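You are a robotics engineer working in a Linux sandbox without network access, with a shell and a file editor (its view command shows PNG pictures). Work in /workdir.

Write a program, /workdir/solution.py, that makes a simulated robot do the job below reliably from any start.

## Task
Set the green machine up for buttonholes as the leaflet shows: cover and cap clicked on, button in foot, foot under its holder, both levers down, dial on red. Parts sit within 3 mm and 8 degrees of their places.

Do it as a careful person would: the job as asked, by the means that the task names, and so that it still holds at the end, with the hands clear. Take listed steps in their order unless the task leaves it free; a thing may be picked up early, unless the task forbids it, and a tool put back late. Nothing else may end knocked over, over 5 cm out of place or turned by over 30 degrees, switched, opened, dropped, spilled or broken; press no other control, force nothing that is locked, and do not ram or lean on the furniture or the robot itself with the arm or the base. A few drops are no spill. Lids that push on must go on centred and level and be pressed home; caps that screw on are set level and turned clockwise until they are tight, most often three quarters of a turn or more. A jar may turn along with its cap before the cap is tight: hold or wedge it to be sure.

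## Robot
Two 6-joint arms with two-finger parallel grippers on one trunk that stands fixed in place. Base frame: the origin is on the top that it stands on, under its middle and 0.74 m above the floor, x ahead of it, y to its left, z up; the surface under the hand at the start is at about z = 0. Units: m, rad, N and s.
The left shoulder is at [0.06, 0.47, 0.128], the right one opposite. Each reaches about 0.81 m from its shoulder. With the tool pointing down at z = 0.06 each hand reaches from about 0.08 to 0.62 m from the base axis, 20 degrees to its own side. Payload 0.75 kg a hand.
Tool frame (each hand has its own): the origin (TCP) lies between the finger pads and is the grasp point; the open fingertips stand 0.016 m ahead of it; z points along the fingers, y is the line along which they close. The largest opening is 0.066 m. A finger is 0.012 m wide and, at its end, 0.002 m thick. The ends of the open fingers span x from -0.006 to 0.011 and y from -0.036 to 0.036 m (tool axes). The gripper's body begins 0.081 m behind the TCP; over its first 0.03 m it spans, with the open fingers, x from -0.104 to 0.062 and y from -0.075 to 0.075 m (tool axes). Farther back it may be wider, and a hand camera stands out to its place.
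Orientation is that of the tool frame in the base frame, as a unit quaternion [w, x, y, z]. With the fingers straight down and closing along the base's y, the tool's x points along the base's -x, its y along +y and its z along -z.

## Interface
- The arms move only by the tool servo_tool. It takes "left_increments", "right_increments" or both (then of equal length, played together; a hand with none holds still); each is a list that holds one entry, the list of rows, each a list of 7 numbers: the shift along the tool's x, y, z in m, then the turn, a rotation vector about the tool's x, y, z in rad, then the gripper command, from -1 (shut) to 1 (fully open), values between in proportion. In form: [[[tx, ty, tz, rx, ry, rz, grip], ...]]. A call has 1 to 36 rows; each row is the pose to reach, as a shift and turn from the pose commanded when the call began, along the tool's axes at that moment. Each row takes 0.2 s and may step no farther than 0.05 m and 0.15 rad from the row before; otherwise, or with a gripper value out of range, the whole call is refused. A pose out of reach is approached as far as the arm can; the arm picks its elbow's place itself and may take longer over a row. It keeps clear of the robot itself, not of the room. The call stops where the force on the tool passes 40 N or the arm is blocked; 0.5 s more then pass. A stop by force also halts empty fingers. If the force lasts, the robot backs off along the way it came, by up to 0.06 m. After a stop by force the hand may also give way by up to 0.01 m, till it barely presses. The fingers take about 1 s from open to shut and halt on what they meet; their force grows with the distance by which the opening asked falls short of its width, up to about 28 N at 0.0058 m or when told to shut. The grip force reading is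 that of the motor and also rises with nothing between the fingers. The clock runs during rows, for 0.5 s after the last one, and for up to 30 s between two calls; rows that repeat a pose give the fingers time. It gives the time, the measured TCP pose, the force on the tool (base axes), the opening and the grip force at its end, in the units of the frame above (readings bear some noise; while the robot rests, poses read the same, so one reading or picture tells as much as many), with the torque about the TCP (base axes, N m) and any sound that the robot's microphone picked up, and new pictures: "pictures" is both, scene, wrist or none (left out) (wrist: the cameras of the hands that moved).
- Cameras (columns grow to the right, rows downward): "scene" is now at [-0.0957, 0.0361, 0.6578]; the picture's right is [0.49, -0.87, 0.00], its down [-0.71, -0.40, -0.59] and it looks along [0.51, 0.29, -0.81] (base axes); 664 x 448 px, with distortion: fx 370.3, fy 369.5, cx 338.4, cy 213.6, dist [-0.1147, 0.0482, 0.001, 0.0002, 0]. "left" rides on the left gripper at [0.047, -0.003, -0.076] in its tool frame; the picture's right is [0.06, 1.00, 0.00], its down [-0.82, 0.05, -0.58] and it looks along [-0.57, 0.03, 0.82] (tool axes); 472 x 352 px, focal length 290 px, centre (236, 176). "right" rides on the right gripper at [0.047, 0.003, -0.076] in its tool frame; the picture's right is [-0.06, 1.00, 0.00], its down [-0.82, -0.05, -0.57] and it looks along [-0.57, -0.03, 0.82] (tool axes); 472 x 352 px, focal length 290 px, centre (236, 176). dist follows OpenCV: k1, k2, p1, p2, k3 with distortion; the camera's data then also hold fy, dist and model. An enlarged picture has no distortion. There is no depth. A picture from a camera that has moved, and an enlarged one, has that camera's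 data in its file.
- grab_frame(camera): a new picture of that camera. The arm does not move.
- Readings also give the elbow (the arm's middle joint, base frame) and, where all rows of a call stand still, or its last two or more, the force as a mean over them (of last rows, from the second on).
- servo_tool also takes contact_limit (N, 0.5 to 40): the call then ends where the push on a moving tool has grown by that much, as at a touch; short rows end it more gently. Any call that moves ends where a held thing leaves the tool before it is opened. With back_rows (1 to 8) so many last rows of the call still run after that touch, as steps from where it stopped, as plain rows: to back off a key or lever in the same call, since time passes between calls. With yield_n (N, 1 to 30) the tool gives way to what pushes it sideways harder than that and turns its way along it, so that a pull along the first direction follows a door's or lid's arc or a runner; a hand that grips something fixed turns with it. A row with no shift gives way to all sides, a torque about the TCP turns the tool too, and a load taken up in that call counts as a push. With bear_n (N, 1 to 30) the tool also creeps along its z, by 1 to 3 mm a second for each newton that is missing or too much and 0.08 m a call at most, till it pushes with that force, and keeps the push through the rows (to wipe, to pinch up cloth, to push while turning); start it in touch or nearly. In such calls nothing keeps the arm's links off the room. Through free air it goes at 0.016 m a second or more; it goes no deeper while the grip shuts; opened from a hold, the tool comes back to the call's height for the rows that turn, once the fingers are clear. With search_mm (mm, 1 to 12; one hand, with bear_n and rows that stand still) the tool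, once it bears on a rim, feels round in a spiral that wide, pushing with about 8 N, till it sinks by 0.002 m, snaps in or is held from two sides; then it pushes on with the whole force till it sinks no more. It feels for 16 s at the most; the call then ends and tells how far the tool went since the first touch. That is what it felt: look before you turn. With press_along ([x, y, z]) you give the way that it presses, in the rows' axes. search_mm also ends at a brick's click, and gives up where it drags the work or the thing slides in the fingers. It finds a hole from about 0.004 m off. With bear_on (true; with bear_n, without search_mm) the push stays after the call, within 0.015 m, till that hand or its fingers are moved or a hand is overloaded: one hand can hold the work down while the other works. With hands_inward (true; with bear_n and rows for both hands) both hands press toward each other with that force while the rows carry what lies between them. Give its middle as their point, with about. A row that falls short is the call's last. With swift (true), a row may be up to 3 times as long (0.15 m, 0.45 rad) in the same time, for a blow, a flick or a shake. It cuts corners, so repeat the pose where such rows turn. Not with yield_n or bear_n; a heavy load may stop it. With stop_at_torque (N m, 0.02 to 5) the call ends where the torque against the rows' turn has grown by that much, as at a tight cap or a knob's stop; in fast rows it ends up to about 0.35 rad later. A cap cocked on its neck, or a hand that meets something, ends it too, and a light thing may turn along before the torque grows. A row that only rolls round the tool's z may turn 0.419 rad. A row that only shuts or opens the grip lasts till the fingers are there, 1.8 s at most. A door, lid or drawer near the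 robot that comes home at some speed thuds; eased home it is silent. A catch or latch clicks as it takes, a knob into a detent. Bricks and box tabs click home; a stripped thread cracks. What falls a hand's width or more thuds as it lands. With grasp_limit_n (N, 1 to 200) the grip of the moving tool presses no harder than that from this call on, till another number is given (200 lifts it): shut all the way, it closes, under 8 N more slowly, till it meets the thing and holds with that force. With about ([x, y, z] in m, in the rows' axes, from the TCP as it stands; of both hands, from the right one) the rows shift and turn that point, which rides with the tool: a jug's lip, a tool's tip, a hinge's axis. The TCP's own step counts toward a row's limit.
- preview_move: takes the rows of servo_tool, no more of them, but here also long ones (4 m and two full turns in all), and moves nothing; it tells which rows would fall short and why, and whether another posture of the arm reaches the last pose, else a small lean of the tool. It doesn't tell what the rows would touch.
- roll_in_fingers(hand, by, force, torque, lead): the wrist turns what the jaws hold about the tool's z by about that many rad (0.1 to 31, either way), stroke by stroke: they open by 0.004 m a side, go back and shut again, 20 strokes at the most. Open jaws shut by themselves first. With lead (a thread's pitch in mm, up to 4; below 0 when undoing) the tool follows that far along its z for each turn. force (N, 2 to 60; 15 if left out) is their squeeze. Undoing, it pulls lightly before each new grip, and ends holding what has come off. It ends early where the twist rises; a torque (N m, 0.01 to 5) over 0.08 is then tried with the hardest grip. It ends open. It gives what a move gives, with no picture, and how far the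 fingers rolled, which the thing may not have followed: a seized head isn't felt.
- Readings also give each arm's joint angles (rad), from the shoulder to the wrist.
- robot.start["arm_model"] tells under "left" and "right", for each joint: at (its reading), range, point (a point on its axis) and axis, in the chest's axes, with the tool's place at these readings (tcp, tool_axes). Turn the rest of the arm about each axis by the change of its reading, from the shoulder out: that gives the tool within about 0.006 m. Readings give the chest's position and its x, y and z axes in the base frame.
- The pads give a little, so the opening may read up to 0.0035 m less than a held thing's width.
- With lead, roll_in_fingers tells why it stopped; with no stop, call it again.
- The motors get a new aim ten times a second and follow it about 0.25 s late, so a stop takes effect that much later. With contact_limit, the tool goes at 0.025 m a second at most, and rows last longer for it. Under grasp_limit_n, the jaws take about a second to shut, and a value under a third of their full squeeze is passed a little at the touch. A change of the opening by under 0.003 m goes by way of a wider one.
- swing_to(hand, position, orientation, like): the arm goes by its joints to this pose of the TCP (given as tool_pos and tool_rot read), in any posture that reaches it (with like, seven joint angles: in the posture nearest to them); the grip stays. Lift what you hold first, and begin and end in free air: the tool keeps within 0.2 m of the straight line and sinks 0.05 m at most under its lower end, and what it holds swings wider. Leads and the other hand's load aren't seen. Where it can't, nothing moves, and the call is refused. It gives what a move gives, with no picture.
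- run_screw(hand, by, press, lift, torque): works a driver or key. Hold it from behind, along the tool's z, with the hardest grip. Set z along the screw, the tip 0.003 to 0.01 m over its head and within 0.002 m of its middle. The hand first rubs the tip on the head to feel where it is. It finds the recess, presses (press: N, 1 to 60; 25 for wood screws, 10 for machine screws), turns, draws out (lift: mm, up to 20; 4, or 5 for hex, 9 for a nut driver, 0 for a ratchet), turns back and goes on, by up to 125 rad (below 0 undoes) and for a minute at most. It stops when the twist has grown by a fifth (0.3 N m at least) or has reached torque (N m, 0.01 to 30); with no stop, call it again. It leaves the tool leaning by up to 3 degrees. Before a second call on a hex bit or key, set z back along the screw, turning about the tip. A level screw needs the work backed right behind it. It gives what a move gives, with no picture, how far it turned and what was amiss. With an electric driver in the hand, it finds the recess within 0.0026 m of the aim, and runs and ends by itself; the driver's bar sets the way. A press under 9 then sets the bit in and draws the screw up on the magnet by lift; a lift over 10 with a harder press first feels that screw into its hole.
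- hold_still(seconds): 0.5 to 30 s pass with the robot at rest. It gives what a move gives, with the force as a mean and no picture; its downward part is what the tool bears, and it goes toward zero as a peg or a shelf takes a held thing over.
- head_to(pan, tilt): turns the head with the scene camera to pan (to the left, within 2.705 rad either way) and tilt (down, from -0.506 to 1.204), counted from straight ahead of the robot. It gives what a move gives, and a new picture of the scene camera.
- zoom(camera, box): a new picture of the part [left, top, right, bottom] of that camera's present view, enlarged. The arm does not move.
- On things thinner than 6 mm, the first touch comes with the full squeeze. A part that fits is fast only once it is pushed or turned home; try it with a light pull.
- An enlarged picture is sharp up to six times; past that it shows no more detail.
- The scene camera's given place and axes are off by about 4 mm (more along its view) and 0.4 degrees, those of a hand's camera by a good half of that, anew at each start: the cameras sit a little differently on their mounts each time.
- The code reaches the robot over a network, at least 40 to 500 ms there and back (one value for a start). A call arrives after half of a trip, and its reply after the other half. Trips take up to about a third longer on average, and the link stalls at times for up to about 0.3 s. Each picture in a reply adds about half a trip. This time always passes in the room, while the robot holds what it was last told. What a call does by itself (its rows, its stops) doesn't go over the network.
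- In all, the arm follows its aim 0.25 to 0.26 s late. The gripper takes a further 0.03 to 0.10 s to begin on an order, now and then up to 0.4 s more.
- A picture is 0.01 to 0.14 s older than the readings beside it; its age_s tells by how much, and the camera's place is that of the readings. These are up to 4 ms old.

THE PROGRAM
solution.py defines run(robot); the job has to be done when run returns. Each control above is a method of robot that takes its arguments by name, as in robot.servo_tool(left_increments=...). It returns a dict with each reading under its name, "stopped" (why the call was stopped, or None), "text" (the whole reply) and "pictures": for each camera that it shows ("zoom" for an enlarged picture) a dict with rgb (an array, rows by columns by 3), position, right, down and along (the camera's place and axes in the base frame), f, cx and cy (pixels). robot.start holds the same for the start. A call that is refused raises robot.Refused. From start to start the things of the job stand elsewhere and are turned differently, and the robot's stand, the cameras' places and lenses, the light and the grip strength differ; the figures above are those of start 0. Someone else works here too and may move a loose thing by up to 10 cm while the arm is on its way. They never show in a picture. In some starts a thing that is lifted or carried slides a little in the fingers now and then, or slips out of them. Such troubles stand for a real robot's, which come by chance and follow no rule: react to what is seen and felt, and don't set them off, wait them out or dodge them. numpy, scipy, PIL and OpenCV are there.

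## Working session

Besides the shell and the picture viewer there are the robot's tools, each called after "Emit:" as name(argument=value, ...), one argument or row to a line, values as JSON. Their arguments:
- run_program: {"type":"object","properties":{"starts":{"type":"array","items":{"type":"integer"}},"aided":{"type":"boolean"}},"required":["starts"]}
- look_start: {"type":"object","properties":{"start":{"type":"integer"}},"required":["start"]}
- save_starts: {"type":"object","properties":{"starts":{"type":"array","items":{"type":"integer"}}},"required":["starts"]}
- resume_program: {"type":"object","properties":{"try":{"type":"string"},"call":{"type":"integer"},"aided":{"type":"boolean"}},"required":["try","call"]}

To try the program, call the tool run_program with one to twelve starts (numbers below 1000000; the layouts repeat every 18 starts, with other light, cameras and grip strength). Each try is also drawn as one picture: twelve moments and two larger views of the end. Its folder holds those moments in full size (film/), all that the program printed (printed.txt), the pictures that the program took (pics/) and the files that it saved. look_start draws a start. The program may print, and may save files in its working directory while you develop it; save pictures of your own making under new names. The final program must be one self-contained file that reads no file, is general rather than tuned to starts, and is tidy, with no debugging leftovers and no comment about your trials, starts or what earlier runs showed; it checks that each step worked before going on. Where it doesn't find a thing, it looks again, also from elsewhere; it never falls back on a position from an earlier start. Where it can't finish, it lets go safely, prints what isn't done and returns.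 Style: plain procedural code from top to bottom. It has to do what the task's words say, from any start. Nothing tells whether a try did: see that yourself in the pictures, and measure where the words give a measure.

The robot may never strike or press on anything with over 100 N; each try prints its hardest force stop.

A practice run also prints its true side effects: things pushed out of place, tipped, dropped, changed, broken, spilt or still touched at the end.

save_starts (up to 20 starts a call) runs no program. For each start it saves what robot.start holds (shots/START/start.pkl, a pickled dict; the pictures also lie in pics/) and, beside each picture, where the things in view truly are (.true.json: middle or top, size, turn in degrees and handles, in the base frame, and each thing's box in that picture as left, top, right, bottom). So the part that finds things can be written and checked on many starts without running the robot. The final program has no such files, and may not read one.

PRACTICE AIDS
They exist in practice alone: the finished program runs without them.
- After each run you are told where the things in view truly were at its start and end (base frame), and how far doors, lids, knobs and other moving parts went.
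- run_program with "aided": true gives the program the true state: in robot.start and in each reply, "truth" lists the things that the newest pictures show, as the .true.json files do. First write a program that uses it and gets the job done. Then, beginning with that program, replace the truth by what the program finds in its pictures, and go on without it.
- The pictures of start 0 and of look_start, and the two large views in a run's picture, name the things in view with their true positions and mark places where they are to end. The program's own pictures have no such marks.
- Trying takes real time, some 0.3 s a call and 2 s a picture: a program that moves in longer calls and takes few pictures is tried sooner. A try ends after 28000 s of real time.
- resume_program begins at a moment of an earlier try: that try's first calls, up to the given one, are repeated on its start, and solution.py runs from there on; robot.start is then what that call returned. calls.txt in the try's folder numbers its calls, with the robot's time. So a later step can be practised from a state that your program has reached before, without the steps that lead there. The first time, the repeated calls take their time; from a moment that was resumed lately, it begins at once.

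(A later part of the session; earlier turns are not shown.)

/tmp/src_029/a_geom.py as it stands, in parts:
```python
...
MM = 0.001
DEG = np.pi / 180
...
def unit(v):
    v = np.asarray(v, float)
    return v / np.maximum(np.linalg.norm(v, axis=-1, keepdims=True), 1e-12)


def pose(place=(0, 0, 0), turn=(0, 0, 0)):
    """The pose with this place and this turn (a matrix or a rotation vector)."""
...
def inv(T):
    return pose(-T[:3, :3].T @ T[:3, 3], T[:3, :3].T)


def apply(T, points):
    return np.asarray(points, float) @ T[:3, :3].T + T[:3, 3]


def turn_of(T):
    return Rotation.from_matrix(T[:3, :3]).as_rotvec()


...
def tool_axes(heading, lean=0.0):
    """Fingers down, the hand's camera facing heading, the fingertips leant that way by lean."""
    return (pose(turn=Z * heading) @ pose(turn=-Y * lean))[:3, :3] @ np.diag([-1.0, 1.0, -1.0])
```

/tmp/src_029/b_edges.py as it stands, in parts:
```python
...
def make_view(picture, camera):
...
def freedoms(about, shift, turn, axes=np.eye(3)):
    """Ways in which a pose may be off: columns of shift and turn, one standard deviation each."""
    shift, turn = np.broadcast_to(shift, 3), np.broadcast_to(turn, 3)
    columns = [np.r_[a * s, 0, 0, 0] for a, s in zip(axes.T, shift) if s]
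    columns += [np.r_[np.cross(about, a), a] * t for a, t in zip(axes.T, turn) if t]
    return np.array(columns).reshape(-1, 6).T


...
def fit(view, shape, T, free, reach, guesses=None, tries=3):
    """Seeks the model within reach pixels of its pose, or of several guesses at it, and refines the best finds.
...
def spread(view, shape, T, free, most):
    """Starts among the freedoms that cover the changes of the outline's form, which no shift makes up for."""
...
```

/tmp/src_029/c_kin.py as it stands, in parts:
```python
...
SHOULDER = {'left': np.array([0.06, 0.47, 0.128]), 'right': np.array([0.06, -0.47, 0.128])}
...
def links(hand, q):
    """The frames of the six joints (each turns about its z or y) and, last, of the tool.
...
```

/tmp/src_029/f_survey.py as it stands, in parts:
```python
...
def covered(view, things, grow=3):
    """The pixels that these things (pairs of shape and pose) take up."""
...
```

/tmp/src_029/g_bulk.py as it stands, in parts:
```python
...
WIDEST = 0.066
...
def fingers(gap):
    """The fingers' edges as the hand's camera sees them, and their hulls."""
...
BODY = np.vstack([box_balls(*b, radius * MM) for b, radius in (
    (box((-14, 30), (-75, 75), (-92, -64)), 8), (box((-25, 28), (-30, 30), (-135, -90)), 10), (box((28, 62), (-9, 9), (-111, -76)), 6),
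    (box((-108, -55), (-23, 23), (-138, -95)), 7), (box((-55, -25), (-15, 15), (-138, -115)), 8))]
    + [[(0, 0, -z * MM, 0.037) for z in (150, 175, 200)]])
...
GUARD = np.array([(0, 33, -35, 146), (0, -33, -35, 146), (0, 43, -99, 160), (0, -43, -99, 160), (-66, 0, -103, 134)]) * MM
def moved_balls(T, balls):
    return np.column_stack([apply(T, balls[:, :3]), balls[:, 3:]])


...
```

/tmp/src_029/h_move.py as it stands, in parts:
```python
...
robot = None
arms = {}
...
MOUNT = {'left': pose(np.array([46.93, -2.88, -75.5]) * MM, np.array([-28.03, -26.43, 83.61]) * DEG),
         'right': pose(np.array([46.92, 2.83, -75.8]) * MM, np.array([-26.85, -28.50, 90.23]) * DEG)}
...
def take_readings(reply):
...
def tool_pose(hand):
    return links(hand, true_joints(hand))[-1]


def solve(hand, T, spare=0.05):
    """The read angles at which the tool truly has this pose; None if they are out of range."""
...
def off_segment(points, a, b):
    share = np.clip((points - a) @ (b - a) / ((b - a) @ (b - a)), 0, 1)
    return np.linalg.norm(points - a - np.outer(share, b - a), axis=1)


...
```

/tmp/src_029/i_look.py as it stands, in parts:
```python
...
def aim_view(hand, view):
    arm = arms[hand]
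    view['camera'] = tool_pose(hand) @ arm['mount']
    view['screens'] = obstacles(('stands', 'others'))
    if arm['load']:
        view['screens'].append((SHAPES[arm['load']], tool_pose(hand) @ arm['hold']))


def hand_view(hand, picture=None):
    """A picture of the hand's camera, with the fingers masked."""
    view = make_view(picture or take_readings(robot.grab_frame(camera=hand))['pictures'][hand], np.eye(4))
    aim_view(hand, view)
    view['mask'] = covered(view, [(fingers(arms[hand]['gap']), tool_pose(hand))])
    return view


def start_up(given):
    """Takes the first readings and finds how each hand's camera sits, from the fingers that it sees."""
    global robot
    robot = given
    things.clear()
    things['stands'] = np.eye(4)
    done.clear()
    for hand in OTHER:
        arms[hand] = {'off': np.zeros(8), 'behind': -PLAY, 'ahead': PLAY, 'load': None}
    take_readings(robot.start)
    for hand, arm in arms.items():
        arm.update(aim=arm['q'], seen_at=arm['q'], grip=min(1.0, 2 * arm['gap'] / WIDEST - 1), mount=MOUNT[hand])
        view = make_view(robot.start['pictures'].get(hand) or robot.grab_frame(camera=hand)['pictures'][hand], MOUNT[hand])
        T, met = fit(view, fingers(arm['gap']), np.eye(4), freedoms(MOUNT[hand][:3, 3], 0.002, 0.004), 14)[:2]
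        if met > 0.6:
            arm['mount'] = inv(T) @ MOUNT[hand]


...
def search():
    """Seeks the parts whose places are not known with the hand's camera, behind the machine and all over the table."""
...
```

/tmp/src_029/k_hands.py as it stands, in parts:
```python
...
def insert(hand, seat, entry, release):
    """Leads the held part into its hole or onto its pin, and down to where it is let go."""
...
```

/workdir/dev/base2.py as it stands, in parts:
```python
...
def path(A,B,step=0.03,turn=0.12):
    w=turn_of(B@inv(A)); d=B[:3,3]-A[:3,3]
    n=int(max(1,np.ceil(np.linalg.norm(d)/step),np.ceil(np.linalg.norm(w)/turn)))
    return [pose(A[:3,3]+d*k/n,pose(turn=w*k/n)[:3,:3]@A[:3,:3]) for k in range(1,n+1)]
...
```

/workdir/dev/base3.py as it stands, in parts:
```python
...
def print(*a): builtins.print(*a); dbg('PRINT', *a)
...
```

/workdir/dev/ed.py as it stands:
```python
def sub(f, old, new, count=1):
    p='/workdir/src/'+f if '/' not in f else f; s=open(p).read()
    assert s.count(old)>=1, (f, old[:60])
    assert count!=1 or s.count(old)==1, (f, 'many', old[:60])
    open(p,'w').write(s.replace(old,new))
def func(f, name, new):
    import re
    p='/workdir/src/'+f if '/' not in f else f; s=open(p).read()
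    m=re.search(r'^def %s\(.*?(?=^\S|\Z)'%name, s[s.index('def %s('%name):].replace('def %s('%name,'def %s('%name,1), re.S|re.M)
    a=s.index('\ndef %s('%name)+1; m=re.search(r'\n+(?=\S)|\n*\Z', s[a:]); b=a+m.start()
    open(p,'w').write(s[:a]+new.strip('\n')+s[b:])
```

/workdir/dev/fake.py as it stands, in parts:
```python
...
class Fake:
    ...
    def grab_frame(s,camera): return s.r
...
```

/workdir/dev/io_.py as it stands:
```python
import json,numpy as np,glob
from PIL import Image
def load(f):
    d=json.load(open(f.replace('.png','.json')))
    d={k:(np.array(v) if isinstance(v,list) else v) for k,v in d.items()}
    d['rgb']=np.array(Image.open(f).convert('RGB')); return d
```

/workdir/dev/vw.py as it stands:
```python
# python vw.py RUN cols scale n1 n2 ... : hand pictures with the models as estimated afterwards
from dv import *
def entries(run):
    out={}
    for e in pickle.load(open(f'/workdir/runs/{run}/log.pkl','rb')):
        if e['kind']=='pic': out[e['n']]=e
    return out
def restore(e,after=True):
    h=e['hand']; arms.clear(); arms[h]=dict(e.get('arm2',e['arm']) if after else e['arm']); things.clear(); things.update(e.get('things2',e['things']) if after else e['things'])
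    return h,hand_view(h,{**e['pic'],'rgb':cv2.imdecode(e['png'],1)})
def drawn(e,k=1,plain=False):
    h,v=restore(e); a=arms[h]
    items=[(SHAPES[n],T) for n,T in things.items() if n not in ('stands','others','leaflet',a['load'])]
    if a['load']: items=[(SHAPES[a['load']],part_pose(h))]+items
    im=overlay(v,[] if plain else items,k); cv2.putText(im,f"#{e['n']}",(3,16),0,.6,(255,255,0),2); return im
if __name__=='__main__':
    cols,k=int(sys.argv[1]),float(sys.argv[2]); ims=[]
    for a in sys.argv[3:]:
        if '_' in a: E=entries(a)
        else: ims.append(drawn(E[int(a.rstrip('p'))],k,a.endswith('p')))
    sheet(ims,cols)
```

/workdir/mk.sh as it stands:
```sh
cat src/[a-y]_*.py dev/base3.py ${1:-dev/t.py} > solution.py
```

```bash
cd /workdir/dev; grep -l "meet the robot" ../runs/0[23]*/detail.txt; cat > rb1.py <<'E'
from vw import *
np.set_printoptions(suppress=True,precision=2,linewidth=220)
import re
def parts(hand,q):
    fr=links(hand,q); sh,el,wr=(fr[k][:3,3] for k in (1,2,4)); b=moved_balls(fr[-1],BODY); b=b[b[:,3]<0.03]
    return np.array([(off_segment(b[:,:3],sh,el)-b[:,3]).min()-0.03,(off_segment(b[:,:3],el,wr+0.2*(el-wr))-b[:,3]).min()-0.02,(wr-sh)@fr[0][:3,0]-0.055,*(np.linalg.norm(apply(fr[-1],GUARD[:,:3])-SHOULDER[hand]+0.09*Z,axis=1)-GUARD[:,3])])*1000
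if __name__=='__main__':
  for run in sys.argv[1:]:
    for e in pickle.load(open(f'/workdir/runs/{run}/log.pkl','rb')):
        if e['kind']=='cmd' and np.abs(e['q']-e['aims'][-1]).max()>0.02:
            pass
        if e['kind']=='cmd' and (np.abs(e['q']-e['aims'][-1]).max()>0.06):
            print(run,len(e['aims']),'end q',e['q'],'tcp',links(e['hand'],e['q'])[-1][:3,3],parts(e['hand'],e['q']).round())
            k=np.abs(e['aims']-e['q']).max(1).argmin()
            for j in range(max(k-1,0),min(k+3,len(e['aims']))): print('    ',j,e['aims'][j],parts(e['hand'],e['aims'][j]).round())
            print('   goal',e['aims'][-1],parts(e['hand'],e['aims'][-1]).round())
E
python rb1.py 030_start32
```

```text
../runs/030_start32/detail.txt
030_start32 38 end q [-0.61 -0.43  2.75 -1.12  0.53 -1.47] tcp [0.21 0.26 0.07] [ 79.  94.  94.  90. 117.  54.  92.  40.]
     32 [-0.61 -0.48  2.74 -1.02  0.55 -1.6 ] [ 74.  93.  91.  91. 117.  58.  94.  41.]
     33 [-0.61 -0.43  2.76 -1.12  0.52 -1.48] [ 76.  94.  92.  88. 115.  52.  89.  37.]
     34 [-0.61 -0.38  2.78 -1.23  0.49 -1.35] [ 79.  95.  92.  85. 112.  46.  84.  32.]
     35 [-0.61 -0.36  2.79 -1.28  0.48 -1.29] [ 80.  95.  91.  84. 111.  44.  82.  30.]
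   goal [-0.61 -0.36  2.79 -1.3   0.48 -1.27] [ 81.  95.  91.  83. 110.  43.  81.  30.]
030_start32 24 end q [-0.59 -0.41  2.75 -1.13  0.53 -1.42] tcp [0.21 0.26 0.07] [ 82.  94.  96.  89. 118.  53.  93.  40.]
     18 [-0.59 -0.48  2.72 -1.01  0.57 -1.57] [ 79.  93.  94.  95. 123.  62. 100.  48.]
     19 [-0.59 -0.43  2.74 -1.1   0.54 -1.46] [ 82.  93.  96.  92. 120.  56.  96.  43.]
     20 [-0.59 -0.38  2.76 -1.21  0.51 -1.34] [ 84.  94.  96.  89. 117.  50.  91.  39.]
     21 [-0.59 -0.36  2.77 -1.26  0.5  -1.28] [ 85.  95.  96.  87. 116.  48.  88.  37.]
   goal [-0.59 -0.35  2.77 -1.28  0.5  -1.26] [ 86.  95.  96.  87. 116.  46.  87.  36.]
030_start32 24 end q [-0.59 -0.42  2.75 -1.15  0.53 -1.41] tcp [0.21 0.26 0.07] [ 82.  94.  95.  90. 119.  53.  93.  41.]
     18 [-0.59 -0.48  2.72 -1.01  0.57 -1.57] [ 79.  93.  94.  95. 123.  62. 100.  48.]
     19 [-0.59 -0.43  2.74 -1.1   0.54 -1.47] [ 82.  93.  96.  92. 121.  57.  96.  44.]
     20 [-0.59 -0.39  2.76 -1.21  0.51 -1.34] [ 84.  94.  96.  89. 118.  51.  91.  39.]
     21 [-0.59 -0.37  2.77 -1.26  0.5  -1.29] [ 85.  95.  95.  88. 117.  48.  89.  37.]
   goal [-0.59 -0.36  2.77 -1.28  0.5  -1.26] [ 86.  95.  95.  87. 116.  47.  88.  36.]
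030_start32 7 end q [-0.65 -0.31  2.77 -1.4   0.45 -1.19] tcp [0.21 0.25 0.05] [ 90.  96.  99.  92. 118.  50.  87.  36.]
     3 [-0.69 -0.26  2.77 -1.52  0.43 -1.1 ] [ 96.  97. 103.  99. 124.  54.  90.  41.]
     4 [-0.66 -0.32  2.78 -1.41  0.45 -1.2 ] [ 88.  96.  97.  93. 118.  50.  87.  36.]
     5 [-0.63 -0.37  2.78 -1.31  0.48 -1.29] [ 81.  95.  92.  87. 113.  47.  83.  32.]
     6 [-0.63 -0.37  2.78 -1.31  0.48 -1.29] [ 81.  95.  92.  87. 113.  47.  83.  32.]
   goal [-0.63 -0.37  2.78 -1.31  0.48 -1.29] [ 81.  95.  92.  87. 113.  47.  83.  32.]
030_start32 5 end q [-0.66 -0.31  2.77 -1.41  0.45 -1.18] tcp [0.21 0.25 0.05] [ 90.  96.  98.  92. 119.  49.  87.  37.]
     0 [-0.65 -0.31  2.78 -1.41  0.46 -1.2 ] [ 88.  96.  97.  92. 118.  50.  86.  35.]
     1 [-0.65 -0.33  2.78 -1.37  0.46 -1.23] [ 86.  96.  95.  91. 116.  49.  85.  34.]
     2 [-0.64 -0.35  2.78 -1.34  0.47 -1.26] [ 83.  95.  93.  89. 115.  48.  84.  33.]
   goal [-0.63 -0.37  2.78 -1.31  0.48 -1.29] [ 81.  95.  92.  87. 113.  47.  83.  32.]
```

```bash
cd /workdir/dev; ls; ls ../runs | tr '\n' ' '; grep -l preview ../runs/*/solution.py; cat > rb2.py <<'E'
from rb1 import *
import glob
Q=[];bad=[]
for f in sorted(glob.glob('/workdir/runs/02[1-8]*/log.pkl')+glob.glob('/workdir/runs/030*/log.pkl')):
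    try: L=pickle.load(open(f,'rb'))
    except Exception: continue
    for e in L:
        if e['kind']=='cmd' and 'q' in e:
            if '030_start32' in f and np.abs(e['q']-e['aims'][-1]).max()>0.06: bad.append(e['q'])
            elif np.abs(e['q']-e['aims'][-1]).max()<0.06 and '030_start32' not in f: Q+=[np.r_[a,e['hand']=='left'] for a in e['aims'][::2]]
Q=np.array(Q); print(len(Q)); pickle.dump((Q,bad),open('/tmp/rb.pkl','wb'))
E
python rb2.py
```

```text
an1.py
an10.py
an11.py
an12.py
an13.py
an14.py
an2.py
an3.py
an4.py
an5.py
an6.py
an7.py
an8.py
an9.py
ba0.py
base.py
base2.py
base3.py
bt.sh
calib.py
cam2.py
cams0.pkl
col.py
dv.py
ed.py
ev1.py
ev2.py
ev3.py
ev4.py
ev5.py
ev6.py
fake.py
fing.py
foot.py
foot2.py
io_.py
lf.py
mach.pkl
mach.py
mach2.pkl
mach2.py
mach3.pkl
mach3.py
mach4.pkl
mach4.py
mo1.py
mo2.py
mont.py
near.py
o1.py
o2.py
o3.py
parts.py
pl.py
rb1.py
rt.py
sc1.py
sc2.py
scenecams.pkl
selfc.pkl
sv.py
t.py
t1.py
t2.py
t_prev.py
tiles.py
tr.py
tri.py
v1.py
v2.py
vw.py
vz.py
w2.py
why.py
why2.py
002_start0 003_start0 004_start1 005_start5 005_start6 006_start0 006_start13 007_start0 007_start13 008_start15 008_start4 009_start0 009_start1 009_start12 009_start15 009_start16 009_start17 009_start2 009_start3 009_start5 009_start6 009_start7 009_start8 010_start0 010_start13 010_start16 010_start5 011_start13 012_start13 013_start13 014_start13 015_start0 015_start2 015_start3 016_start0 016_start1 016_start16 016_start2 017_start1 018_start2 018_start3 019_start0 019_start1 019_start3 019_start5 020_start0 020_start5 021_start0 021_start14 021_start15 021_start16 021_start5 021_start9 022_start14 023_start14 024_start14 025_start14 026_start14 027_start14 028_start1 028_start10 028_start11 028_start12 028_start13 028_start17 028_start2 028_start3 028_start4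 028_start6 028_start7 028_start8 029_start17 030_start18 030_start20 030_start21 030_start23 030_start27 030_start28 030_start29 030_start32 030_start33 030_start34 030_start35 030_start7 ../runs/017_start1/solution.py
../runs/018_start2/solution.py
../runs/018_start3/solution.py
53069
```

```bash
cd /workdir/dev; awk '/^def run\(given\)/{n++} n>=2' ../runs/018_start2/solution.py | tail -70; tail -40 ../runs/018_start2/solution.py | head -5; ls ../runs/018_start2; head -c 1200 ../runs/018_start2/printed.txt; grep -l selfc *.py; python -c "
import pickle; d=pickle.load(open('selfc.pkl','rb')); print(type(d),len(d)); print([getattr(x,'shape',x) for x in d][:4])"
```

```text
    m = _sight(hand, view, name, *a, **k); after(hand)
    dbg(f'  #{NPIC[0]-1} sight {name} {m:.2f} tool {(apply(tool_pose(hand)-T0,TIP))*1000} {np.degrees(gap_between(T0,tool_pose(hand))[1]):.1f}', '' if name == 'machine' else f'at {things[name][:3,3]*1000} {np.degrees(yaw_of(things[name])):.0f} {tr(name)}')
    return m
_feel = feel
def feel(hand, view):
calls.txt
film
film.png
pics
prev.pkl
printed.txt
solution.py
an11.py
an12.py
<class 'tuple'> 4
[(786, 6), (786,), (786, 7, 4, 4), (786, 4, 4)]
```

```bash
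cd /workdir/dev; grep -n -B25 -A14 "preview_move" ../runs/018_start2/solution.py | cut -c1-200; cat an11.py an12.py
```

```text
1680-    dbg(f"  {what} {(part_pose(hand)-seat)[:3,3]*1000} {np.degrees(turn_of(P))} lag {lag_of(hand)*1000}")
1681-def show(T): return f"{(T[:3,3]*1000).round(1)} {np.degrees(turn_of(T)).round(1)}"
1682-def done(): pickle.dump(LOG, open('log.pkl', 'wb'))
1683-def report_control(name, best):
1684-    full = {'lifter': 'cream lifter lever', 'trip': 'red trip lever', 'dial': 'green pattern dial'}[name]
1685-    dbg(f"  #{NPIC[0]-1} control {name} met {best[0]:.2f} share {best[1]} truth {TRUTH.get(full, {}).get('now')}")
1686-def run(given):
1687-  try:
1688-    start_up(given)
1689-    rng = np.random.default_rng(int(abs(arms['left']['q'][0]) * 1000))
1690-    hand = 'left'; q0 = arms[hand]['q']; out = []
1691-    start = inv(links(hand, q0)[-1])
1692-    while len(out) < 450:
1693-        a = rng.uniform(-1.6, 0.4); z = rng.choice([rng.uniform(0.01, 0.06), rng.uniform(0.01, 0.16)]); grip = rng.choice([-0.2, 0.5])
1694-        R = tool_axes(a + rng.uniform(-2.4, 2.4) + np.pi * 0, rng.uniform(-45, 30) * DEG) if rng.random() < 0.5 else tool_axes(rng.uniform(-np.pi, np.pi), rng.uniform(-45, 30) * DEG)
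1695-        Ts = [pose((0.06 + r * np.cos(a), 0.47 + r * np.sin(a), z), R) for r in np.linspace(0.24, 0.085, 32)]
1696-        qs = [solve(hand, T, 0.02) for T in Ts]
1697-        if qs[0] is None: continue
1698-        n = next((i for i, q in enumerate(qs) if q is None or (i and np.abs(q - qs[i - 1]).max() > 0.4)), 32)
1699-        qs = [q0 + (qs[0] - q0) * s for s in (0.25, 0.5, 0.75)] + qs[:n]
1700-        rows = []; before = np.zeros(3)
1701-        for q in qs:
1702-            step = start @ links(hand, q)[-1]; v = turn_of(step); w = v - 2 * np.pi * unit(v)
1703-            before = v if np.linalg.norm(v - before) < np.linalg.norm(w - before) else w
1704-            rows.append([*step[:3, 3].tolist(), *before.tolist(), float(grip)])
1705:        try: text = robot.preview_move(left_increments=[rows])['text']
1706-        except robot.Refused as e: text = 'REFUSED ' + str(e)
1707-        out.append((np.array(qs), text, grip))
1708-    pickle.dump(out, open('prev.pkl', 'wb'))
1709-  except Exception: dbg(traceback.format_exc())
from dv import *
import re,collections
from scipy.optimize import least_squares
np.set_printoptions(suppress=True,precision=0,linewidth=220)
D=sum((pickle.load(open(f'/workdir/runs/018_start{s}/prev.pkl','rb')) for s in (2,3)),[])
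Q=[];G=[];c=collections.Counter()
for qs,t,g in D:
    m=re.search(r'\(row (\d+): ([^;]*);',t)
    k=int(m.group(1))-1 if m else -1
    c[(m.group(2) if m else t[:20],k>3)]+=1
    if m and 'body' in m.group(2) and k>3: Q.append((qs[k]+qs[k-1])/2); G.append(g)
print(c)
Q=np.array(Q);G=np.array(G)
F=np.array([links('left',q) for q in Q]); T=F[:,-1].copy(); T[:,:3,3]-=[.06,.47,0]
pickle.dump((Q,G,F,T),open('selfc.pkl','wb'))
def seg(A,B,C,D_):
    s=np.linspace(0,1,15)[None,:,None]; P=A[:,None]*(1-s)+B[:,None]*s
    u=(D_-C); t=np.clip(((P-C[:,None])*u[:,None]).sum(-1)/((u*u).sum(-1)[:,None]+1e-12),0,1)
    return np.linalg.norm(P-C[:,None]-t[...,None]*u[:,None],axis=-1).min(1)
def tp(p): return np.einsum('nij,nj->ni',T[:,:3,:3],np.broadcast_to(p,(len(T),3)))+T[:,:3,3]
n=len(T)
def model(x,k):
    C=np.tile([x[0],0,x[1]],(n,1)); D_=np.tile([x[0],0,x[2]],(n,1)); out=[]
    for j in range(k):
        p=x[3+7*j:10+7*j]
        for sgn in (1,-1): out.append(seg(tp(p[:3]*[1,sgn,1]),tp(p[3:6]*[1,sgn,1]),C,D_)-p[6])
    return np.array(out)
rng=np.random.default_rng(0)
for k in (1,2,3):
    best=None
    for it in range(12):
        x0=np.r_[0,0.02,0.07]
        for j in range(k): x0=np.r_[x0,rng.normal(0,.03,2),rng.uniform(-.12,0),rng.normal(0,.03,2),rng.uniform(-.15,0),.12]
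        r=least_squares(lambda x:np.r_[model(x,k).min(0),0.01*(x-x0)],x0,loss='soft_l1',f_scale=.002,max_nfev=60)
        if best is None or r.cost<best.cost: best=r
    e=model(best.x,k).min(0); print(k,best.x[:3]*1000,best.x[3:].reshape(-1,7)*1000,np.percentile(e,[0,2,10,50,90,98,100])*1000,np.bincount(model(best.x,k).argmin(0)//2),[e[G==g].mean()*1000 for g in (-.2,.5)],flush=True)
from dv import *
from scipy.optimize import least_squares
np.set_printoptions(suppress=True,precision=0,linewidth=220)
Q,G,F,T=pickle.load(open('selfc.pkl','rb')); n=len(T)
def tp(p): return np.einsum('nij,nj->ni',T[:,:3,:3],np.broadcast_to(p,(len(T),3)))+T[:,:3,3]
def model(x,k,m):
    H=x[:5*k].reshape(k,5); B=x[5*k:].reshape(m,4); out=[]
    for h in H:
        for s in (1,-1):
            P=tp(np.column_stack([np.full(n,h[0]),s*(h[1]+h[4]*(G-.15)),np.full(n,h[2])]))
            out+= [np.linalg.norm(P-b[:3],axis=1)-h[3]-b[3] for b in B]
    return np.array(out)
rng=np.random.default_rng(0)
for k,m in ((3,1),(3,2),(4,3),(5,4)):
    best=None
    for it in range(8):
        x0=np.concatenate([[rng.normal(0,.03),abs(rng.normal(0,.03)),rng.uniform(-.12,0),.04,0] for _ in range(k)]+[[*rng.normal(0,.02,2),rng.uniform(0,.1),.09] for _ in range(m)])
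        r=least_squares(lambda x:np.r_[model(x,k,m).min(0),0.01*(x-x0)],x0,loss='soft_l1',f_scale=.002,max_nfev=80)
        if best is None or r.cost<best.cost: best=r
    M=model(best.x,k,m); e=M.min(0); a=M.argmin(0)
    print(k,m,np.percentile(e,[0,2,10,50,90,98,100])*1000); print(best.x[:5*k].reshape(k,5)*1000,np.bincount(a//(2*m))); print(best.x[5*k:].reshape(m,4)*1000,np.bincount(a%m),flush=True)
```

```bash
cd /workdir; python - <<'E'
import sys; sys.path.insert(0,'dev')
from ed import *
sub('i_look.py','''        view = make_view(robot.start['pictures'].get(hand) or robot.grab_frame(camera=hand)['pictures'][hand], MOUNT[hand])
        T, met = fit(view, fingers(arm['gap']), np.eye(4), freedoms(MOUNT[hand][:3, 3], 0.002, 0.004), 14)[:2]
        if met > 0.6:
            arm['mount'] = inv(T) @ MOUNT[hand]
''','''        hand_view(hand, robot.start['pictures'].get(hand))
''')
sub('i_look.py','''    """Takes the first readings and finds how each hand's camera sits, from the fingers that it sees."""
''','')
sub('i_look.py',"grip=min(1.0, 2 * arm['gap'] / WIDEST - 1), mount=MOUNT[hand])","grip=min(1.0, 2 * arm['gap'] / WIDEST - 1), mount=MOUNT[hand], mount_met=0.5)")
func('i_look.py','hand_view','''
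def find_mount(hand, picture):
    """Finds how the hand's camera sits, from the fingers that it sees."""
    arm, view, shape = arms[hand], make_view(picture, MOUNT[hand]), fingers(arms[hand]['gap'])
    free = freedoms(MOUNT[hand][:3, 3], (0.002, 0.002, 0.003), 0.004, MOUNT[hand][:3, :3])
    T, met = fit(view, shape, np.eye(4), free, 26, spread(view, shape, np.eye(4), free, 40), 8)[:2]
    if met > arm['mount_met']:
        arm.update(mount=inv(T) @ MOUNT[hand], mount_met=met)


def hand_view(hand, picture=None):
    """A picture of the hand's camera, with the fingers masked."""
    arm, picture = arms[hand], picture or take_readings(robot.grab_frame(camera=hand))['pictures'][hand]
    if arm['mount_met'] < 0.85 and arm['grip'] == 1 and not done:
        find_mount(hand, picture)
    view = make_view(picture, np.eye(4))
    aim_view(hand, view)
    view['mask'] = covered(view, [(fingers(arm['gap']), tool_pose(hand))])
    return view
''')
E
grep -n "finger_gap" shots/1/start.pkl | head -1; python -c "
import pickle
for s in (0,1,2,28,100,101,102): st=pickle.load(open(f'/workdir/shots/{s}/start.pkl','rb')); print(st['left_finger_gap'],st['right_finger_gap'])"
cat > dev/t.py <<'E'
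def run(given):
  try:
    start_up(given)
    rng = np.random.default_rng(int(abs(arms['left']['q'][0]) * 1000))
    hand = 'left'; q0 = arms[hand]['q']; out = []
    start = inv(links(hand, q0)[-1])
    while len(out) < 500:
        a = rng.uniform(-1.3, 0.2); z = rng.choice([rng.uniform(0.01, 0.1), rng.uniform(0.01, 0.3)]); grip = rng.choice([-0.2, 0.5])
        R = tool_axes(rng.uniform(-np.pi, np.pi), rng.choice([rng.uniform(-48, 30), rng.uniform(-48, -25)]) * DEG)
        Ts = [pose((0.06 + r * np.cos(a), 0.47 + r * np.sin(a), z), R) for r in np.linspace(0.37, 0.085, 32)]
        qs = [solve(hand, T, 0.02) for T in Ts]
        while qs and qs[0] is None: qs = qs[1:]
        if len(qs) < 8: continue
        n = next((i for i, q in enumerate(qs) if q is None or (i and np.abs(q - qs[i - 1]).max() > 0.4)), 32)
        if max(q[2] for q in qs[:n]) < 2.3: continue
        qs = [q0 + (qs[0] - q0) * s for s in (0.25, 0.5, 0.75)] + qs[:n]
        rows = []; before = np.zeros(3)
        for q in qs:
            step = start @ links(hand, q)[-1]; v = turn_of(step); w = v - 2 * np.pi * unit(v)
            before = v if np.linalg.norm(v - before) < np.linalg.norm(w - before) else w
            rows.append([*step[:3, 3].tolist(), *before.tolist(), float(grip)])
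        try: text = robot.preview_move(left_increments=[rows])['text']
        except robot.Refused as e: text = 'REFUSED ' + str(e)
        out.append((np.array(qs), text, grip))
    pickle.dump(out, open('prev.pkl', 'wb'))
  except Exception: print(traceback.format_exc())
E
sh mk.sh
```

```text
0.066 0.066
0.066 0.066
0.066 0.066
0.0659 0.0659
0.066 0.066
0.066 0.066
0.0659 0.0659grep: shots/1/start.pkl: binary file matches
```

Emit:
run_program(
  starts=[2,3,7],
  aided=true,
)

```text
start 2: the program ran to its end; ended at 76 s after 502 calls; force stops 0; side effects: none; picture: runs/032_start2/film.png
truly, at the start (base frame, m): black bobbin basket middle [0.12, 0.209, 0.007], turned 71.0 degrees; plastic bobbin middle [0.24, 0.442, 0.006], turned -12.0 degrees; yellow buttonhole cam middle [0.232, 0.363, 0.008], turned 46.0 degrees; long spool spindle middle [0.383, 0.414, 0.045], turned 86.0 degrees; red felt washer middle [0.376, 0.283, 0.016], turned -93.0 degrees; silk reel middle [0.307, 0.212, 0.027], turned -157.0 degrees; grey sliding foot middle [0.243, 0.082, 0.005], turned -166.0 degrees; coat button middle [0.374, 0.222, 0.017], turned -93.0 degrees; smoked well cover middle [0.232, 0.231, 0.006], turned -158.0 degrees; reel cap middle [0.311, 0.266, 0.008], turned 102.0 degrees; green pattern dial middle [0.285, -0.162, 0.156], turned to -60.0 degrees (shut -60.0, open 60.0); red trip lever middle [0.383, 0.057, 0.132], slid to 0.0 (shut 0.0, open 0.036); small parts rest middle [0.376, 0.283, 0.01], turned -93.0 degrees; spare machine foot holder middle [0.353, 0.032, 0.114], slid to 0.0 (shut 0.0, open 0.009); buttonhole leaflet middle [0.571, 0.312, 0.133], turned -90.0 degrees; cream lifter lever middle [0.326, -0.038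, 0.153], turned to 0.0 degrees (shut 0.0, open 55.0)
truly, at the end (base frame, m): black bobbin basket middle [0.12, 0.209, 0.007], turned 71.0 degrees; plastic bobbin middle [0.24, 0.442, 0.006], turned -12.0 degrees; yellow buttonhole cam middle [0.232, 0.363, 0.008], turned 46.0 degrees; long spool spindle middle [0.383, 0.414, 0.045], turned 86.0 degrees; red felt washer middle [0.376, 0.283, 0.016], turned -93.0 degrees; silk reel middle [0.307, 0.212, 0.027], turned -157.0 degrees; grey sliding foot middle [0.243, 0.082, 0.005], turned -166.0 degrees; coat button middle [0.374, 0.222, 0.017], turned -93.0 degrees; smoked well cover middle [0.232, 0.231, 0.006], turned -158.0 degrees; reel cap middle [0.311, 0.266, 0.008], turned 102.0 degrees; green pattern dial middle [0.285, -0.162, 0.156], turned to -60.0 degrees (shut -60.0, open 60.0); red trip lever middle [0.383, 0.057, 0.132], slid to 0.0 (shut 0.0, open 0.036); small parts rest middle [0.376, 0.283, 0.01], turned -93.0 degrees; spare machine foot holder middle [0.353, 0.032, 0.114], slid to 0.0 (shut 0.0, open 0.009); buttonhole leaflet middle [0.571, 0.312, 0.133], turned -90.0 degrees; cream lifter lever middle [0.326, -0.038, 0.153], turned to 0.0 degrees (shut 0.0, open 55.0)
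truly, parts that move: green pattern dial turns from -60 (shut) to 60 (open) degrees: -60 at the start, -60 to -60 on the way, -60 at the end; red trip lever slides from 0 (shut) to 36 (open) mm: 0 at the start, 0 to 0 on the way, 0 at the end; spare machine foot holder slides from 0 (shut) to 9 (open) mm: 0 at the start, 0 to 0 on the way, 0 at the end; cream lifter lever turns from 0 (shut) to 55 (open) degrees: 0 at the start, 0 to 0 on the way, 0 at the end

start 3: the program ran to its end; ended at 105 s after 502 calls; force stops 0; side effects: none; picture: runs/032_start3/film.png
truly, at the start (base frame, m): black bobbin basket middle [0.241, 0.406, 0.007], turned -58.0 degrees; plastic bobbin middle [0.148, 0.307, 0.006], turned 166.0 degrees; yellow buttonhole cam middle [0.257, 0.253, 0.008], turned -4.0 degrees; long spool spindle middle [0.156, 0.217, 0.047], turned 9.0 degrees; red felt washer middle [0.375, 0.34, 0.016], turned -87.0 degrees; silk reel middle [0.238, 0.325, 0.027], turned 42.0 degrees; grey sliding foot middle [0.213, 0.093, 0.005], turned 109.0 degrees; coat button middle [0.378, 0.278, 0.017], turned -87.0 degrees; smoked well cover middle [0.142, 0.197, 0.006], turned -123.0 degrees; reel cap middle [0.24, 0.166, 0.008], turned 98.0 degrees; green pattern dial middle [0.285, -0.162, 0.156], turned to -60.0 degrees (shut -60.0, open 60.0); red trip lever middle [0.383, 0.057, 0.132], slid to 0.0 (shut 0.0, open 0.036); small parts rest middle [0.375, 0.34, 0.01], turned -87.0 degrees; buttonhole leaflet middle [0.533, 0.247, 0.133], turned -86.0 degrees; spare machine foot holder middle [0.353, 0.032, 0.114], slid to 0.0 (shut 0.0, open 0.009); cream lifter lever middle [0.326, -0.038, 0.153], turned to 0.0 degrees (shut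 0.0, open 55.0)
truly, at the end (base frame, m): black bobbin basket middle [0.241, 0.406, 0.007], turned -58.0 degrees; plastic bobbin middle [0.148, 0.307, 0.006], turned 166.0 degrees; yellow buttonhole cam middle [0.257, 0.253, 0.008], turned -4.0 degrees; long spool spindle middle [0.156, 0.217, 0.047], turned 9.0 degrees; red felt washer middle [0.375, 0.34, 0.016], turned -87.0 degrees; silk reel middle [0.238, 0.325, 0.027], turned 42.0 degrees; grey sliding foot middle [0.213, 0.093, 0.005], turned 109.0 degrees; coat button middle [0.378, 0.278, 0.017], turned -87.0 degrees; smoked well cover middle [0.142, 0.197, 0.006], turned -123.0 degrees; reel cap middle [0.24, 0.166, 0.008], turned 98.0 degrees; green pattern dial middle [0.285, -0.162, 0.156], turned to -60.0 degrees (shut -60.0, open 60.0); red trip lever middle [0.383, 0.057, 0.132], slid to 0.0 (shut 0.0, open 0.036); small parts rest middle [0.375, 0.34, 0.01], turned -87.0 degrees; buttonhole leaflet middle [0.533, 0.247, 0.133], turned -86.0 degrees; spare machine foot holder middle [0.353, 0.032, 0.114], slid to 0.0 (shut 0.0, open 0.009); cream lifter lever middle [0.326, -0.038, 0.153], turned to 0.0 degrees (shut 0.0, open 55.0)
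truly, parts that move: green pattern dial turns from -60 (shut) to 60 (open) degrees: -60 at the start, -60 to -60 on the way, -60 at the end; red trip lever slides from 0 (shut) to 36 (open) mm: 0 at the start, 0 to 0 on the way, 0 at the end; spare machine foot holder slides from 0 (shut) to 9 (open) mm: 0 at the start, 0 to 0 on the way, 0 at the end; cream lifter lever turns from 0 (shut) to 55 (open) degrees: 0 at the start, 0 to 0 on the way, 0 at the end

start 7: the program ran to its end; ended at 60 s after 502 calls; force stops 0; side effects: none; picture: runs/032_start7/film.png
truly, at the start (base frame, m): black bobbin basket middle [0.254, 0.312, 0.007], turned -179.0 degrees; plastic bobbin middle [0.306, 0.263, 0.006], turned -78.0 degrees; yellow buttonhole cam middle [0.383, 0.157, 0.008], turned 98.0 degrees; long spool spindle middle [0.426, 0.471, 0.045], turned -62.0 degrees; red felt washer middle [0.382, 0.317, 0.016], turned -90.0 degrees; silk reel middle [0.153, 0.047, 0.027], turned -66.0 degrees; grey sliding foot middle [0.231, 0.144, 0.005], turned 27.0 degrees; coat button middle [0.382, 0.254, 0.017], turned -90.0 degrees; smoked well cover middle [0.153, 0.3, 0.006], turned 78.0 degrees; reel cap middle [0.438, 0.246, 0.008], turned -98.0 degrees; green pattern dial middle [0.285, -0.162, 0.156], turned to -60.0 degrees (shut -60.0, open 60.0); small parts rest middle [0.382, 0.317, 0.01], turned -90.0 degrees; red trip lever middle [0.383, 0.057, 0.132], slid to 0.0 (shut 0.0, open 0.036); buttonhole leaflet middle [0.576, 0.294, 0.133], turned -91.0 degrees
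truly, at the end (base frame, m): black bobbin basket middle [0.254, 0.312, 0.007], turned -179.0 degrees; plastic bobbin middle [0.306, 0.263, 0.006], turned -78.0 degrees; yellow buttonhole cam middle [0.383, 0.157, 0.008], turned 98.0 degrees; long spool spindle middle [0.426, 0.471, 0.045], turned -62.0 degrees; red felt washer middle [0.382, 0.317, 0.016], turned -90.0 degrees; silk reel middle [0.153, 0.047, 0.027], turned -66.0 degrees; grey sliding foot middle [0.231, 0.144, 0.005], turned 27.0 degrees; coat button middle [0.382, 0.254, 0.017], turned -90.0 degrees; smoked well cover middle [0.153, 0.3, 0.006], turned 78.0 degrees; reel cap middle [0.438, 0.246, 0.008], turned -98.0 degrees; green pattern dial middle [0.285, -0.162, 0.156], turned to -60.0 degrees (shut -60.0, open 60.0); small parts rest middle [0.382, 0.317, 0.01], turned -90.0 degrees; red trip lever middle [0.383, 0.057, 0.132], slid to 0.0 (shut 0.0, open 0.036); buttonhole leaflet middle [0.576, 0.294, 0.133], turned -91.0 degrees
truly, parts that move: green pattern dial turns from -60 (shut) to 60 (open) degrees: -60 at the start, -60 to -60 on the way, -60 at the end; red trip lever slides from 0 (shut) to 36 (open) mm: 0 at the start, 0 to 0 on the way, 0 at the end
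```

```bash
cd /workdir/dev; : > t.py; cat > rb3.py <<'E'
from rb1 import *
import collections
np.set_printoptions(suppress=True,precision=0,linewidth=220)
D=sum((pickle.load(open(f'/workdir/runs/{s}/prev.pkl','rb')) for s in ('032_start2','032_start3','032_start7','018_start2','018_start3')),[])
B=[];OK=[];c=collections.Counter()
for qs,t,g in D:
    m=re.search(r'\(row (\d+): ([^;]*);',t)
    k=int(m.group(1))-1 if m else -1
    c[(m.group(2) if m else t[:20],k>3)]+=1
    if m and 'body' in m.group(2) and k>3: B.append((qs[k]+qs[k-1])/2); OK+=list(qs[3:k])
    elif not m and 'REFUSED' not in t: OK+=list(qs[3:])
print(c)
B=np.array(B);OK=np.array(OK)
P=np.array([parts('left',q) for q in B]); m=P.min(1)
print(len(B),np.percentile(m,[0,10,50,70,80,90,95,100]))
for q,p in list(zip(B[m>18],P[m>18]))[:45]: print(np.round(q*100),p)
pickle.dump((B,OK),open('/tmp/rb3.pkl','wb'))
E
python rb3.py
```

```text
Counter({("the arm would meet the robot's body", True): 2041, ('every row is in reac', False): 314, ("the arm would meet the robot's body", False): 45})
2041 [-35. -13.  -4.  -1.   3.   9.  16.  38.]
[-47. -36. 273.  82.  50. 171.] [ 77.  94. 105. 104.  73.  85.  43.  33.]
[-105.  -34.  271.  -56.   42. -216.] [ 67.  96. 110.  78. 100.  51.  81.  29.]
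[-46. -29. 281. 178.  33.  99.] [ 88.  99.  90. 117.  99.  79.  53.  31.]
[-30. -30. 244. -16. 141. -32.] [ 92.  58. 166.  19.  49.  57.  88. 130.]
[-155.  -45.  275.   76.   69.  155.] [74. 89. 92. 84. 45. 74. 22. 25.]
[ 14.  -2. 236.  -6. 155.  -6.] [100.  53. 215.  24.  32.  70.  78. 128.]
[ 44. -79. 266. -66. 175. -94.] [20. 37. 60. 18. 53. 33. 72. 40.]
[-123.  -42.  276.   73.   54.  178.] [63. 94. 93. 87. 56. 72. 29. 20.]
[-143.  -34.  277.  103.   58.  133.] [82. 92. 96. 96. 59. 76. 25. 25.]
[-98. -56. 280. 116.  66. 139.] [ 64.  90.  71. 105.  78.  80.  42.  28.]
[-66. -25. 269.  68.  39. 197.] [ 82.  97. 122. 110.  84.  89.  54.  36.]
[  92.  -87.  261.  -61.  179. -103.] [25. 35. 49. 26. 57. 47. 81. 54.]
[-99. -40. 281. 134.  52. 121.] [ 77.  94.  83. 107.  80.  77.  39.  26.]
[-83.  -2. 237.  -7. 150.  -7.] [ 99.  55. 211.  19.  30.  64.  74. 125.]
[-10. -49. 280. 130.  40. 146.] [ 69.  97.  78. 114.  96.  82.  56.  31.]
[ 64. -75. 252. -48. 195. -73.] [33. 25. 78. 32. 60. 64. 94. 79.]
[  9. -20. 241.   5. 160.   6.] [ 85.  50. 186.  25.  18.  73.  66. 119.]
[-112.  -25.  275.   71.   37.  190.] [ 71.  98. 109.  93.  66.  72.  34.  19.]
[-77. -49. 277.  99.  32. 185.] [ 66.  99.  83. 113.  99.  83.  63.  33.]
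[ -83.  -32.  271.  -72.   34. -207.] [ 77.  98. 112.  96. 115.  64.  90.  38.]
[ -78.  -17.  277. -150.   34. -111.] [ 95.  99. 108.  89. 114.  45.  81.  31.]
[-89. -18. 239. -12. 152. -16.] [ 95.  54. 191.  21.  40.  66.  84. 129.]
[-67. -10. 238. -21. 151. -26.] [101.  54. 201.  18.  50.  60.  91. 127.]
[-47. -36. 273.  82.  50. 171.] [ 77.  94. 105. 104.  73.  85.  43.  33.]
[-105.  -34.  271.  -56.   42. -216.] [ 67.  96. 110.  78. 100.  51.  81.  29.]
[-46. -29. 281. 178.  33.  99.] [ 88.  99.  90. 117.  99.  79.  53.  31.]
[-30. -30. 244. -16. 141. -32.] [ 92.  58. 166.  19.  49.  57.  88. 130.]
[-155.  -45.  275.   76.   69.  155.] [74. 89. 92. 84. 45. 74. 22. 25.]
[ 14.  -2. 236.  -6. 155.  -6.] [100.  53. 215.  24.  32.  70.  78. 128.]
[ 44. -79. 266. -66. 175. -94.] [20. 37. 60. 18. 53. 33. 72. 40.]
[-123.  -42.  276.   73.   54.  178.] [63. 94. 93. 87. 56. 72. 29. 20.]
[-143.  -34.  277.  103.   58.  133.] [82. 92. 96. 96. 59. 76. 25. 25.]
[-102.  -60.  282.  113.   69.  140.] [56. 89. 63. 96. 69. 73. 35. 20.]
[-66. -25. 269.  68.  39. 197.] [ 82.  97. 122. 110.  84.  89.  54.  36.]
[  92.  -87.  261.  -61.  179. -103.] [25. 35. 49. 26. 57. 47. 81. 54.]
[-99. -40. 281. 134.  52. 121.] [ 77.  94.  83. 107.  80.  77.  39.  26.]
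[-83.  -2. 237.  -7. 150.  -7.] [ 99.  55. 211.  19.  30.  64.  74. 125.]
[-10. -49. 280. 130.  40. 146.] [ 69.  97.  78. 114.  96.  82.  56.  31.]
[ 64. -75. 252. -48. 195. -73.] [33. 25. 78. 32. 60. 64. 94. 79.]
[  9. -20. 241.   5. 160.   6.] [ 85.  50. 186.  25.  18.  73.  66. 119.]
[-112.  -25.  275.   71.   37.  190.] [ 71.  98. 109.  93.  66.  72.  34.  19.]
[-77. -49. 277.  99.  32. 185.] [ 66.  99.  83. 113.  99.  83.  63.  33.]
[ -83.  -32.  271.  -72.   34. -207.] [ 77.  98. 112.  96. 115.  64.  90.  38.]
[ -78.  -17.  277. -150.   34. -111.] [ 95.  99. 108.  89. 114.  45.  81.  31.]
[-89. -18. 239. -12. 152. -16.] [ 95.  54. 191.  21.  40.  66.  84. 129.]
```

```bash
cd /workdir/dev; cat > rb4.py <<'E'
from dv import *
from scipy.optimize import least_squares
np.set_printoptions(suppress=True,precision=0,linewidth=220)
B,OK=pickle.load(open('/tmp/rb3.pkl','rb')); B=np.unique(B.round(4),axis=0); Q,bad=pickle.load(open('/tmp/rb.pkl','rb'))
B=np.vstack([B,bad]); print(len(B))
def fr(Q):
    T=np.array([links('left',q)[-1] for q in Q]); T[:,:3,3]-=[.06,.47,0]; return T
T=fr(B)
def model(x,k,m,T):
    H=x[:4*k].reshape(k,4); Bs=x[4*k:].reshape(m,2); out=[]
    for h in H:
        for s in (1,-1):
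            P=T[:,:3,:3]@(h[:3]*[1,s,1])+T[:,:3,3]
            out+= [np.linalg.norm(P-[0,0,b[0]],axis=1)-h[3]-b[1] for b in Bs]
    return np.array(out)
rng=np.random.default_rng(0)
for k,m in ((4,1),(5,1),(4,2),(5,2)):
    best=None
    for it in range(6):
        G=np.array([(0,33,-35,48),(0,43,-99,62),(-66,0,-103,36),(-60,0,-150,50),(0,0,-200,50)])[:k]*MM+rng.normal(0,.012,(k,4))
        x0=np.r_[G.ravel(),np.array([(0.038,0.098),(0.12,0.07)])[:m].ravel()]
        def res(x):
            e=model(x,k,m,T).min(0); return np.r_[np.where(e>0,e*2,e),0.01*(x-x0)]
        r=least_squares(res,x0,loss='soft_l1',f_scale=.005,max_nfev=60)
        if best is None or r.cost<best.cost: best=r
    M=model(best.x,k,m,T); e=M.min(0); a=M.argmin(0)
    print(k,m,np.percentile(e,[0,2,10,50,90,98,100])*1000,e[-5:]*1000); print(best.x[:4*k].reshape(k,4)*1000,np.bincount(a//(2*m))); print(best.x[4*k:].reshape(m,2)*1000,np.bincount(a%m),flush=True)
E
python rb4.py
```

```text
1289
4 1 [-34. -24. -13.  -3.   5.  10.  38.] [7. 8. 8. 2. 2.]
[[  -1.   30.   -3.   67.]
 [   1.   39.  -79.   89.]
 [ -89.    0.  -65.   36.]
 [-121.  -46. -130.   25.]] [642 524  50  73]
[[42. 65.]] [1289]
5 1 [-34. -23. -14.  -3.   5.  10.  38.] [5. 6. 6. 1. 2.]
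[[  -1.   30.   -4.   43.]
 [   1.   38.  -79.   66.]
 [ -43.   -0. -101.   62.]
 [-128.   51. -129.   -5.]
 [  -1.    2. -192.   41.]] [644 510  64  71]
[[42. 89.]] [1289]
4 2 [-32. -23. -13.  -3.   5.   9.  20.] [4. 4. 5. 1. 1.]
[[   1.   33.    2.   39.]
 [   0.  -36.  -76.   69.]
 [ -63.    5. -116.   52.]
 [-139.  -58. -123.  -13.]] [592 588  44  65]
[[ 35.  89.]
 [178.   3.]] [1237   52]
5 2 [-32. -22. -13.  -3.   5.   8.  13.] [10. 10. 11.  5.  5.]
[[   1.   33.    3.   34.]
 [  66.  -16. -122.   24.]
 [  -1.   36.  -73.   63.]
 [-114.  -35. -122.   11.]
 [  -9.   10. -196.   45.]] [576  17 594 102]
[[ 34.  93.]
 [174.  11.]] [1230   59]
```

```bash
cd /workdir/dev; cat sc1.py; ls ../runs/030_start33/pics | head -30; head -3 ../runs/030_start33/detail.txt | cut -c1-600; grep -n "MOVED" ../runs/030_start33/detail.txt; python - <<'E'
import json
for t in json.load(open('/workdir/shots/33/pics/000_scene.true.json')): print(t if isinstance(t,str) else (t['name'],t['centre'],t.get('box')))
E
```

```text
# python sc1.py RUN name [k] : the k-th survey view of a run, seek scores
from dv import *
def surveys(run):
    fs=sorted(glob.glob(f'/workdir/runs/{run}/pics/*.png'),key=lambda f:int(os.path.basename(f).split('_')[0])); out=[]
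    for f in fs[3:]:
        if f.endswith('scene.png'): out.append([f])
        elif f.endswith('zoom.png'): out[-1].append(f)
    return [o for o in out if len(o)>=5]
def sview(fs):
    vs=[lview(f) for f in fs]; return stitched(vs[0],vs[1:])
if __name__=='__main__':
    run,name=sys.argv[1:3]; L=pickle.load(open(f'/workdir/runs/{run}/log.pkl','rb')); th=next(e for e in L if e['kind']=='step')['things']
    th={k:v for k,v in th.items() if k not in('stands','others')}; ims=[]
    for fs in surveys(run)[:int(sys.argv[3])]:
        v=sview(fs); T,m=seek(v,name,th); print(os.path.basename(fs[0]),round(m,2),T is not None and show(T))
        if T is not None:
            c=cropped(v,SHAPES[name],T,40); ims.append(overlay(c,[(SHAPES[name],T)],2)); print(colour_map(v,name)[tuple(np.round(patch_pixels(v,name,T)).astype(int).T[::-1])], shown({**c,'screens':[(SHAPES[o],P) for o,P in th.items() if o!=name]},SHAPES[name],T))
    sheet(ims,4)
000_left.json
000_left.png
000_right.json
000_right.png
000_scene.json
000_scene.png
001_scene.json
001_scene.png
002_zoom.json
002_zoom.png
004_zoom.json
004_zoom.png
005_zoom.json
005_zoom.png
006_zoom.json
006_zoom.png
007_zoom.json
007_zoom.png
011_right.json
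011_right.png
015_right.json
015_right.png
021_left.json
021_left.png
025_left.json
025_left.png
028_scene.json
028_scene.png
029_zoom.json
029_zoom.png
machine [304.2  30.1   0. ] [ 0.   0.  -0.1] offs [-0.4  2. ]
  find [('cam', [369.0, 458.0, 0.0]), ('bobbin', [176.0, 267.0, 0.0]), ('reel', None), ('button', [399.0, 237.0, 14.0]), ('felt', [380.0, 295.0, 14.0]), ('foot', [247.0, 204.0, 0.0]), ('basket', [78.0, 279.0, 0.0]), ('spindle', None), ('cap', [162.0, 90.0, 0.0]), ('cover', [266.0, 451.0, 0.0])]
  #0 sight machine 0.97 tool [-2.   7.2  4.2] 3.1 
time_s
things
```

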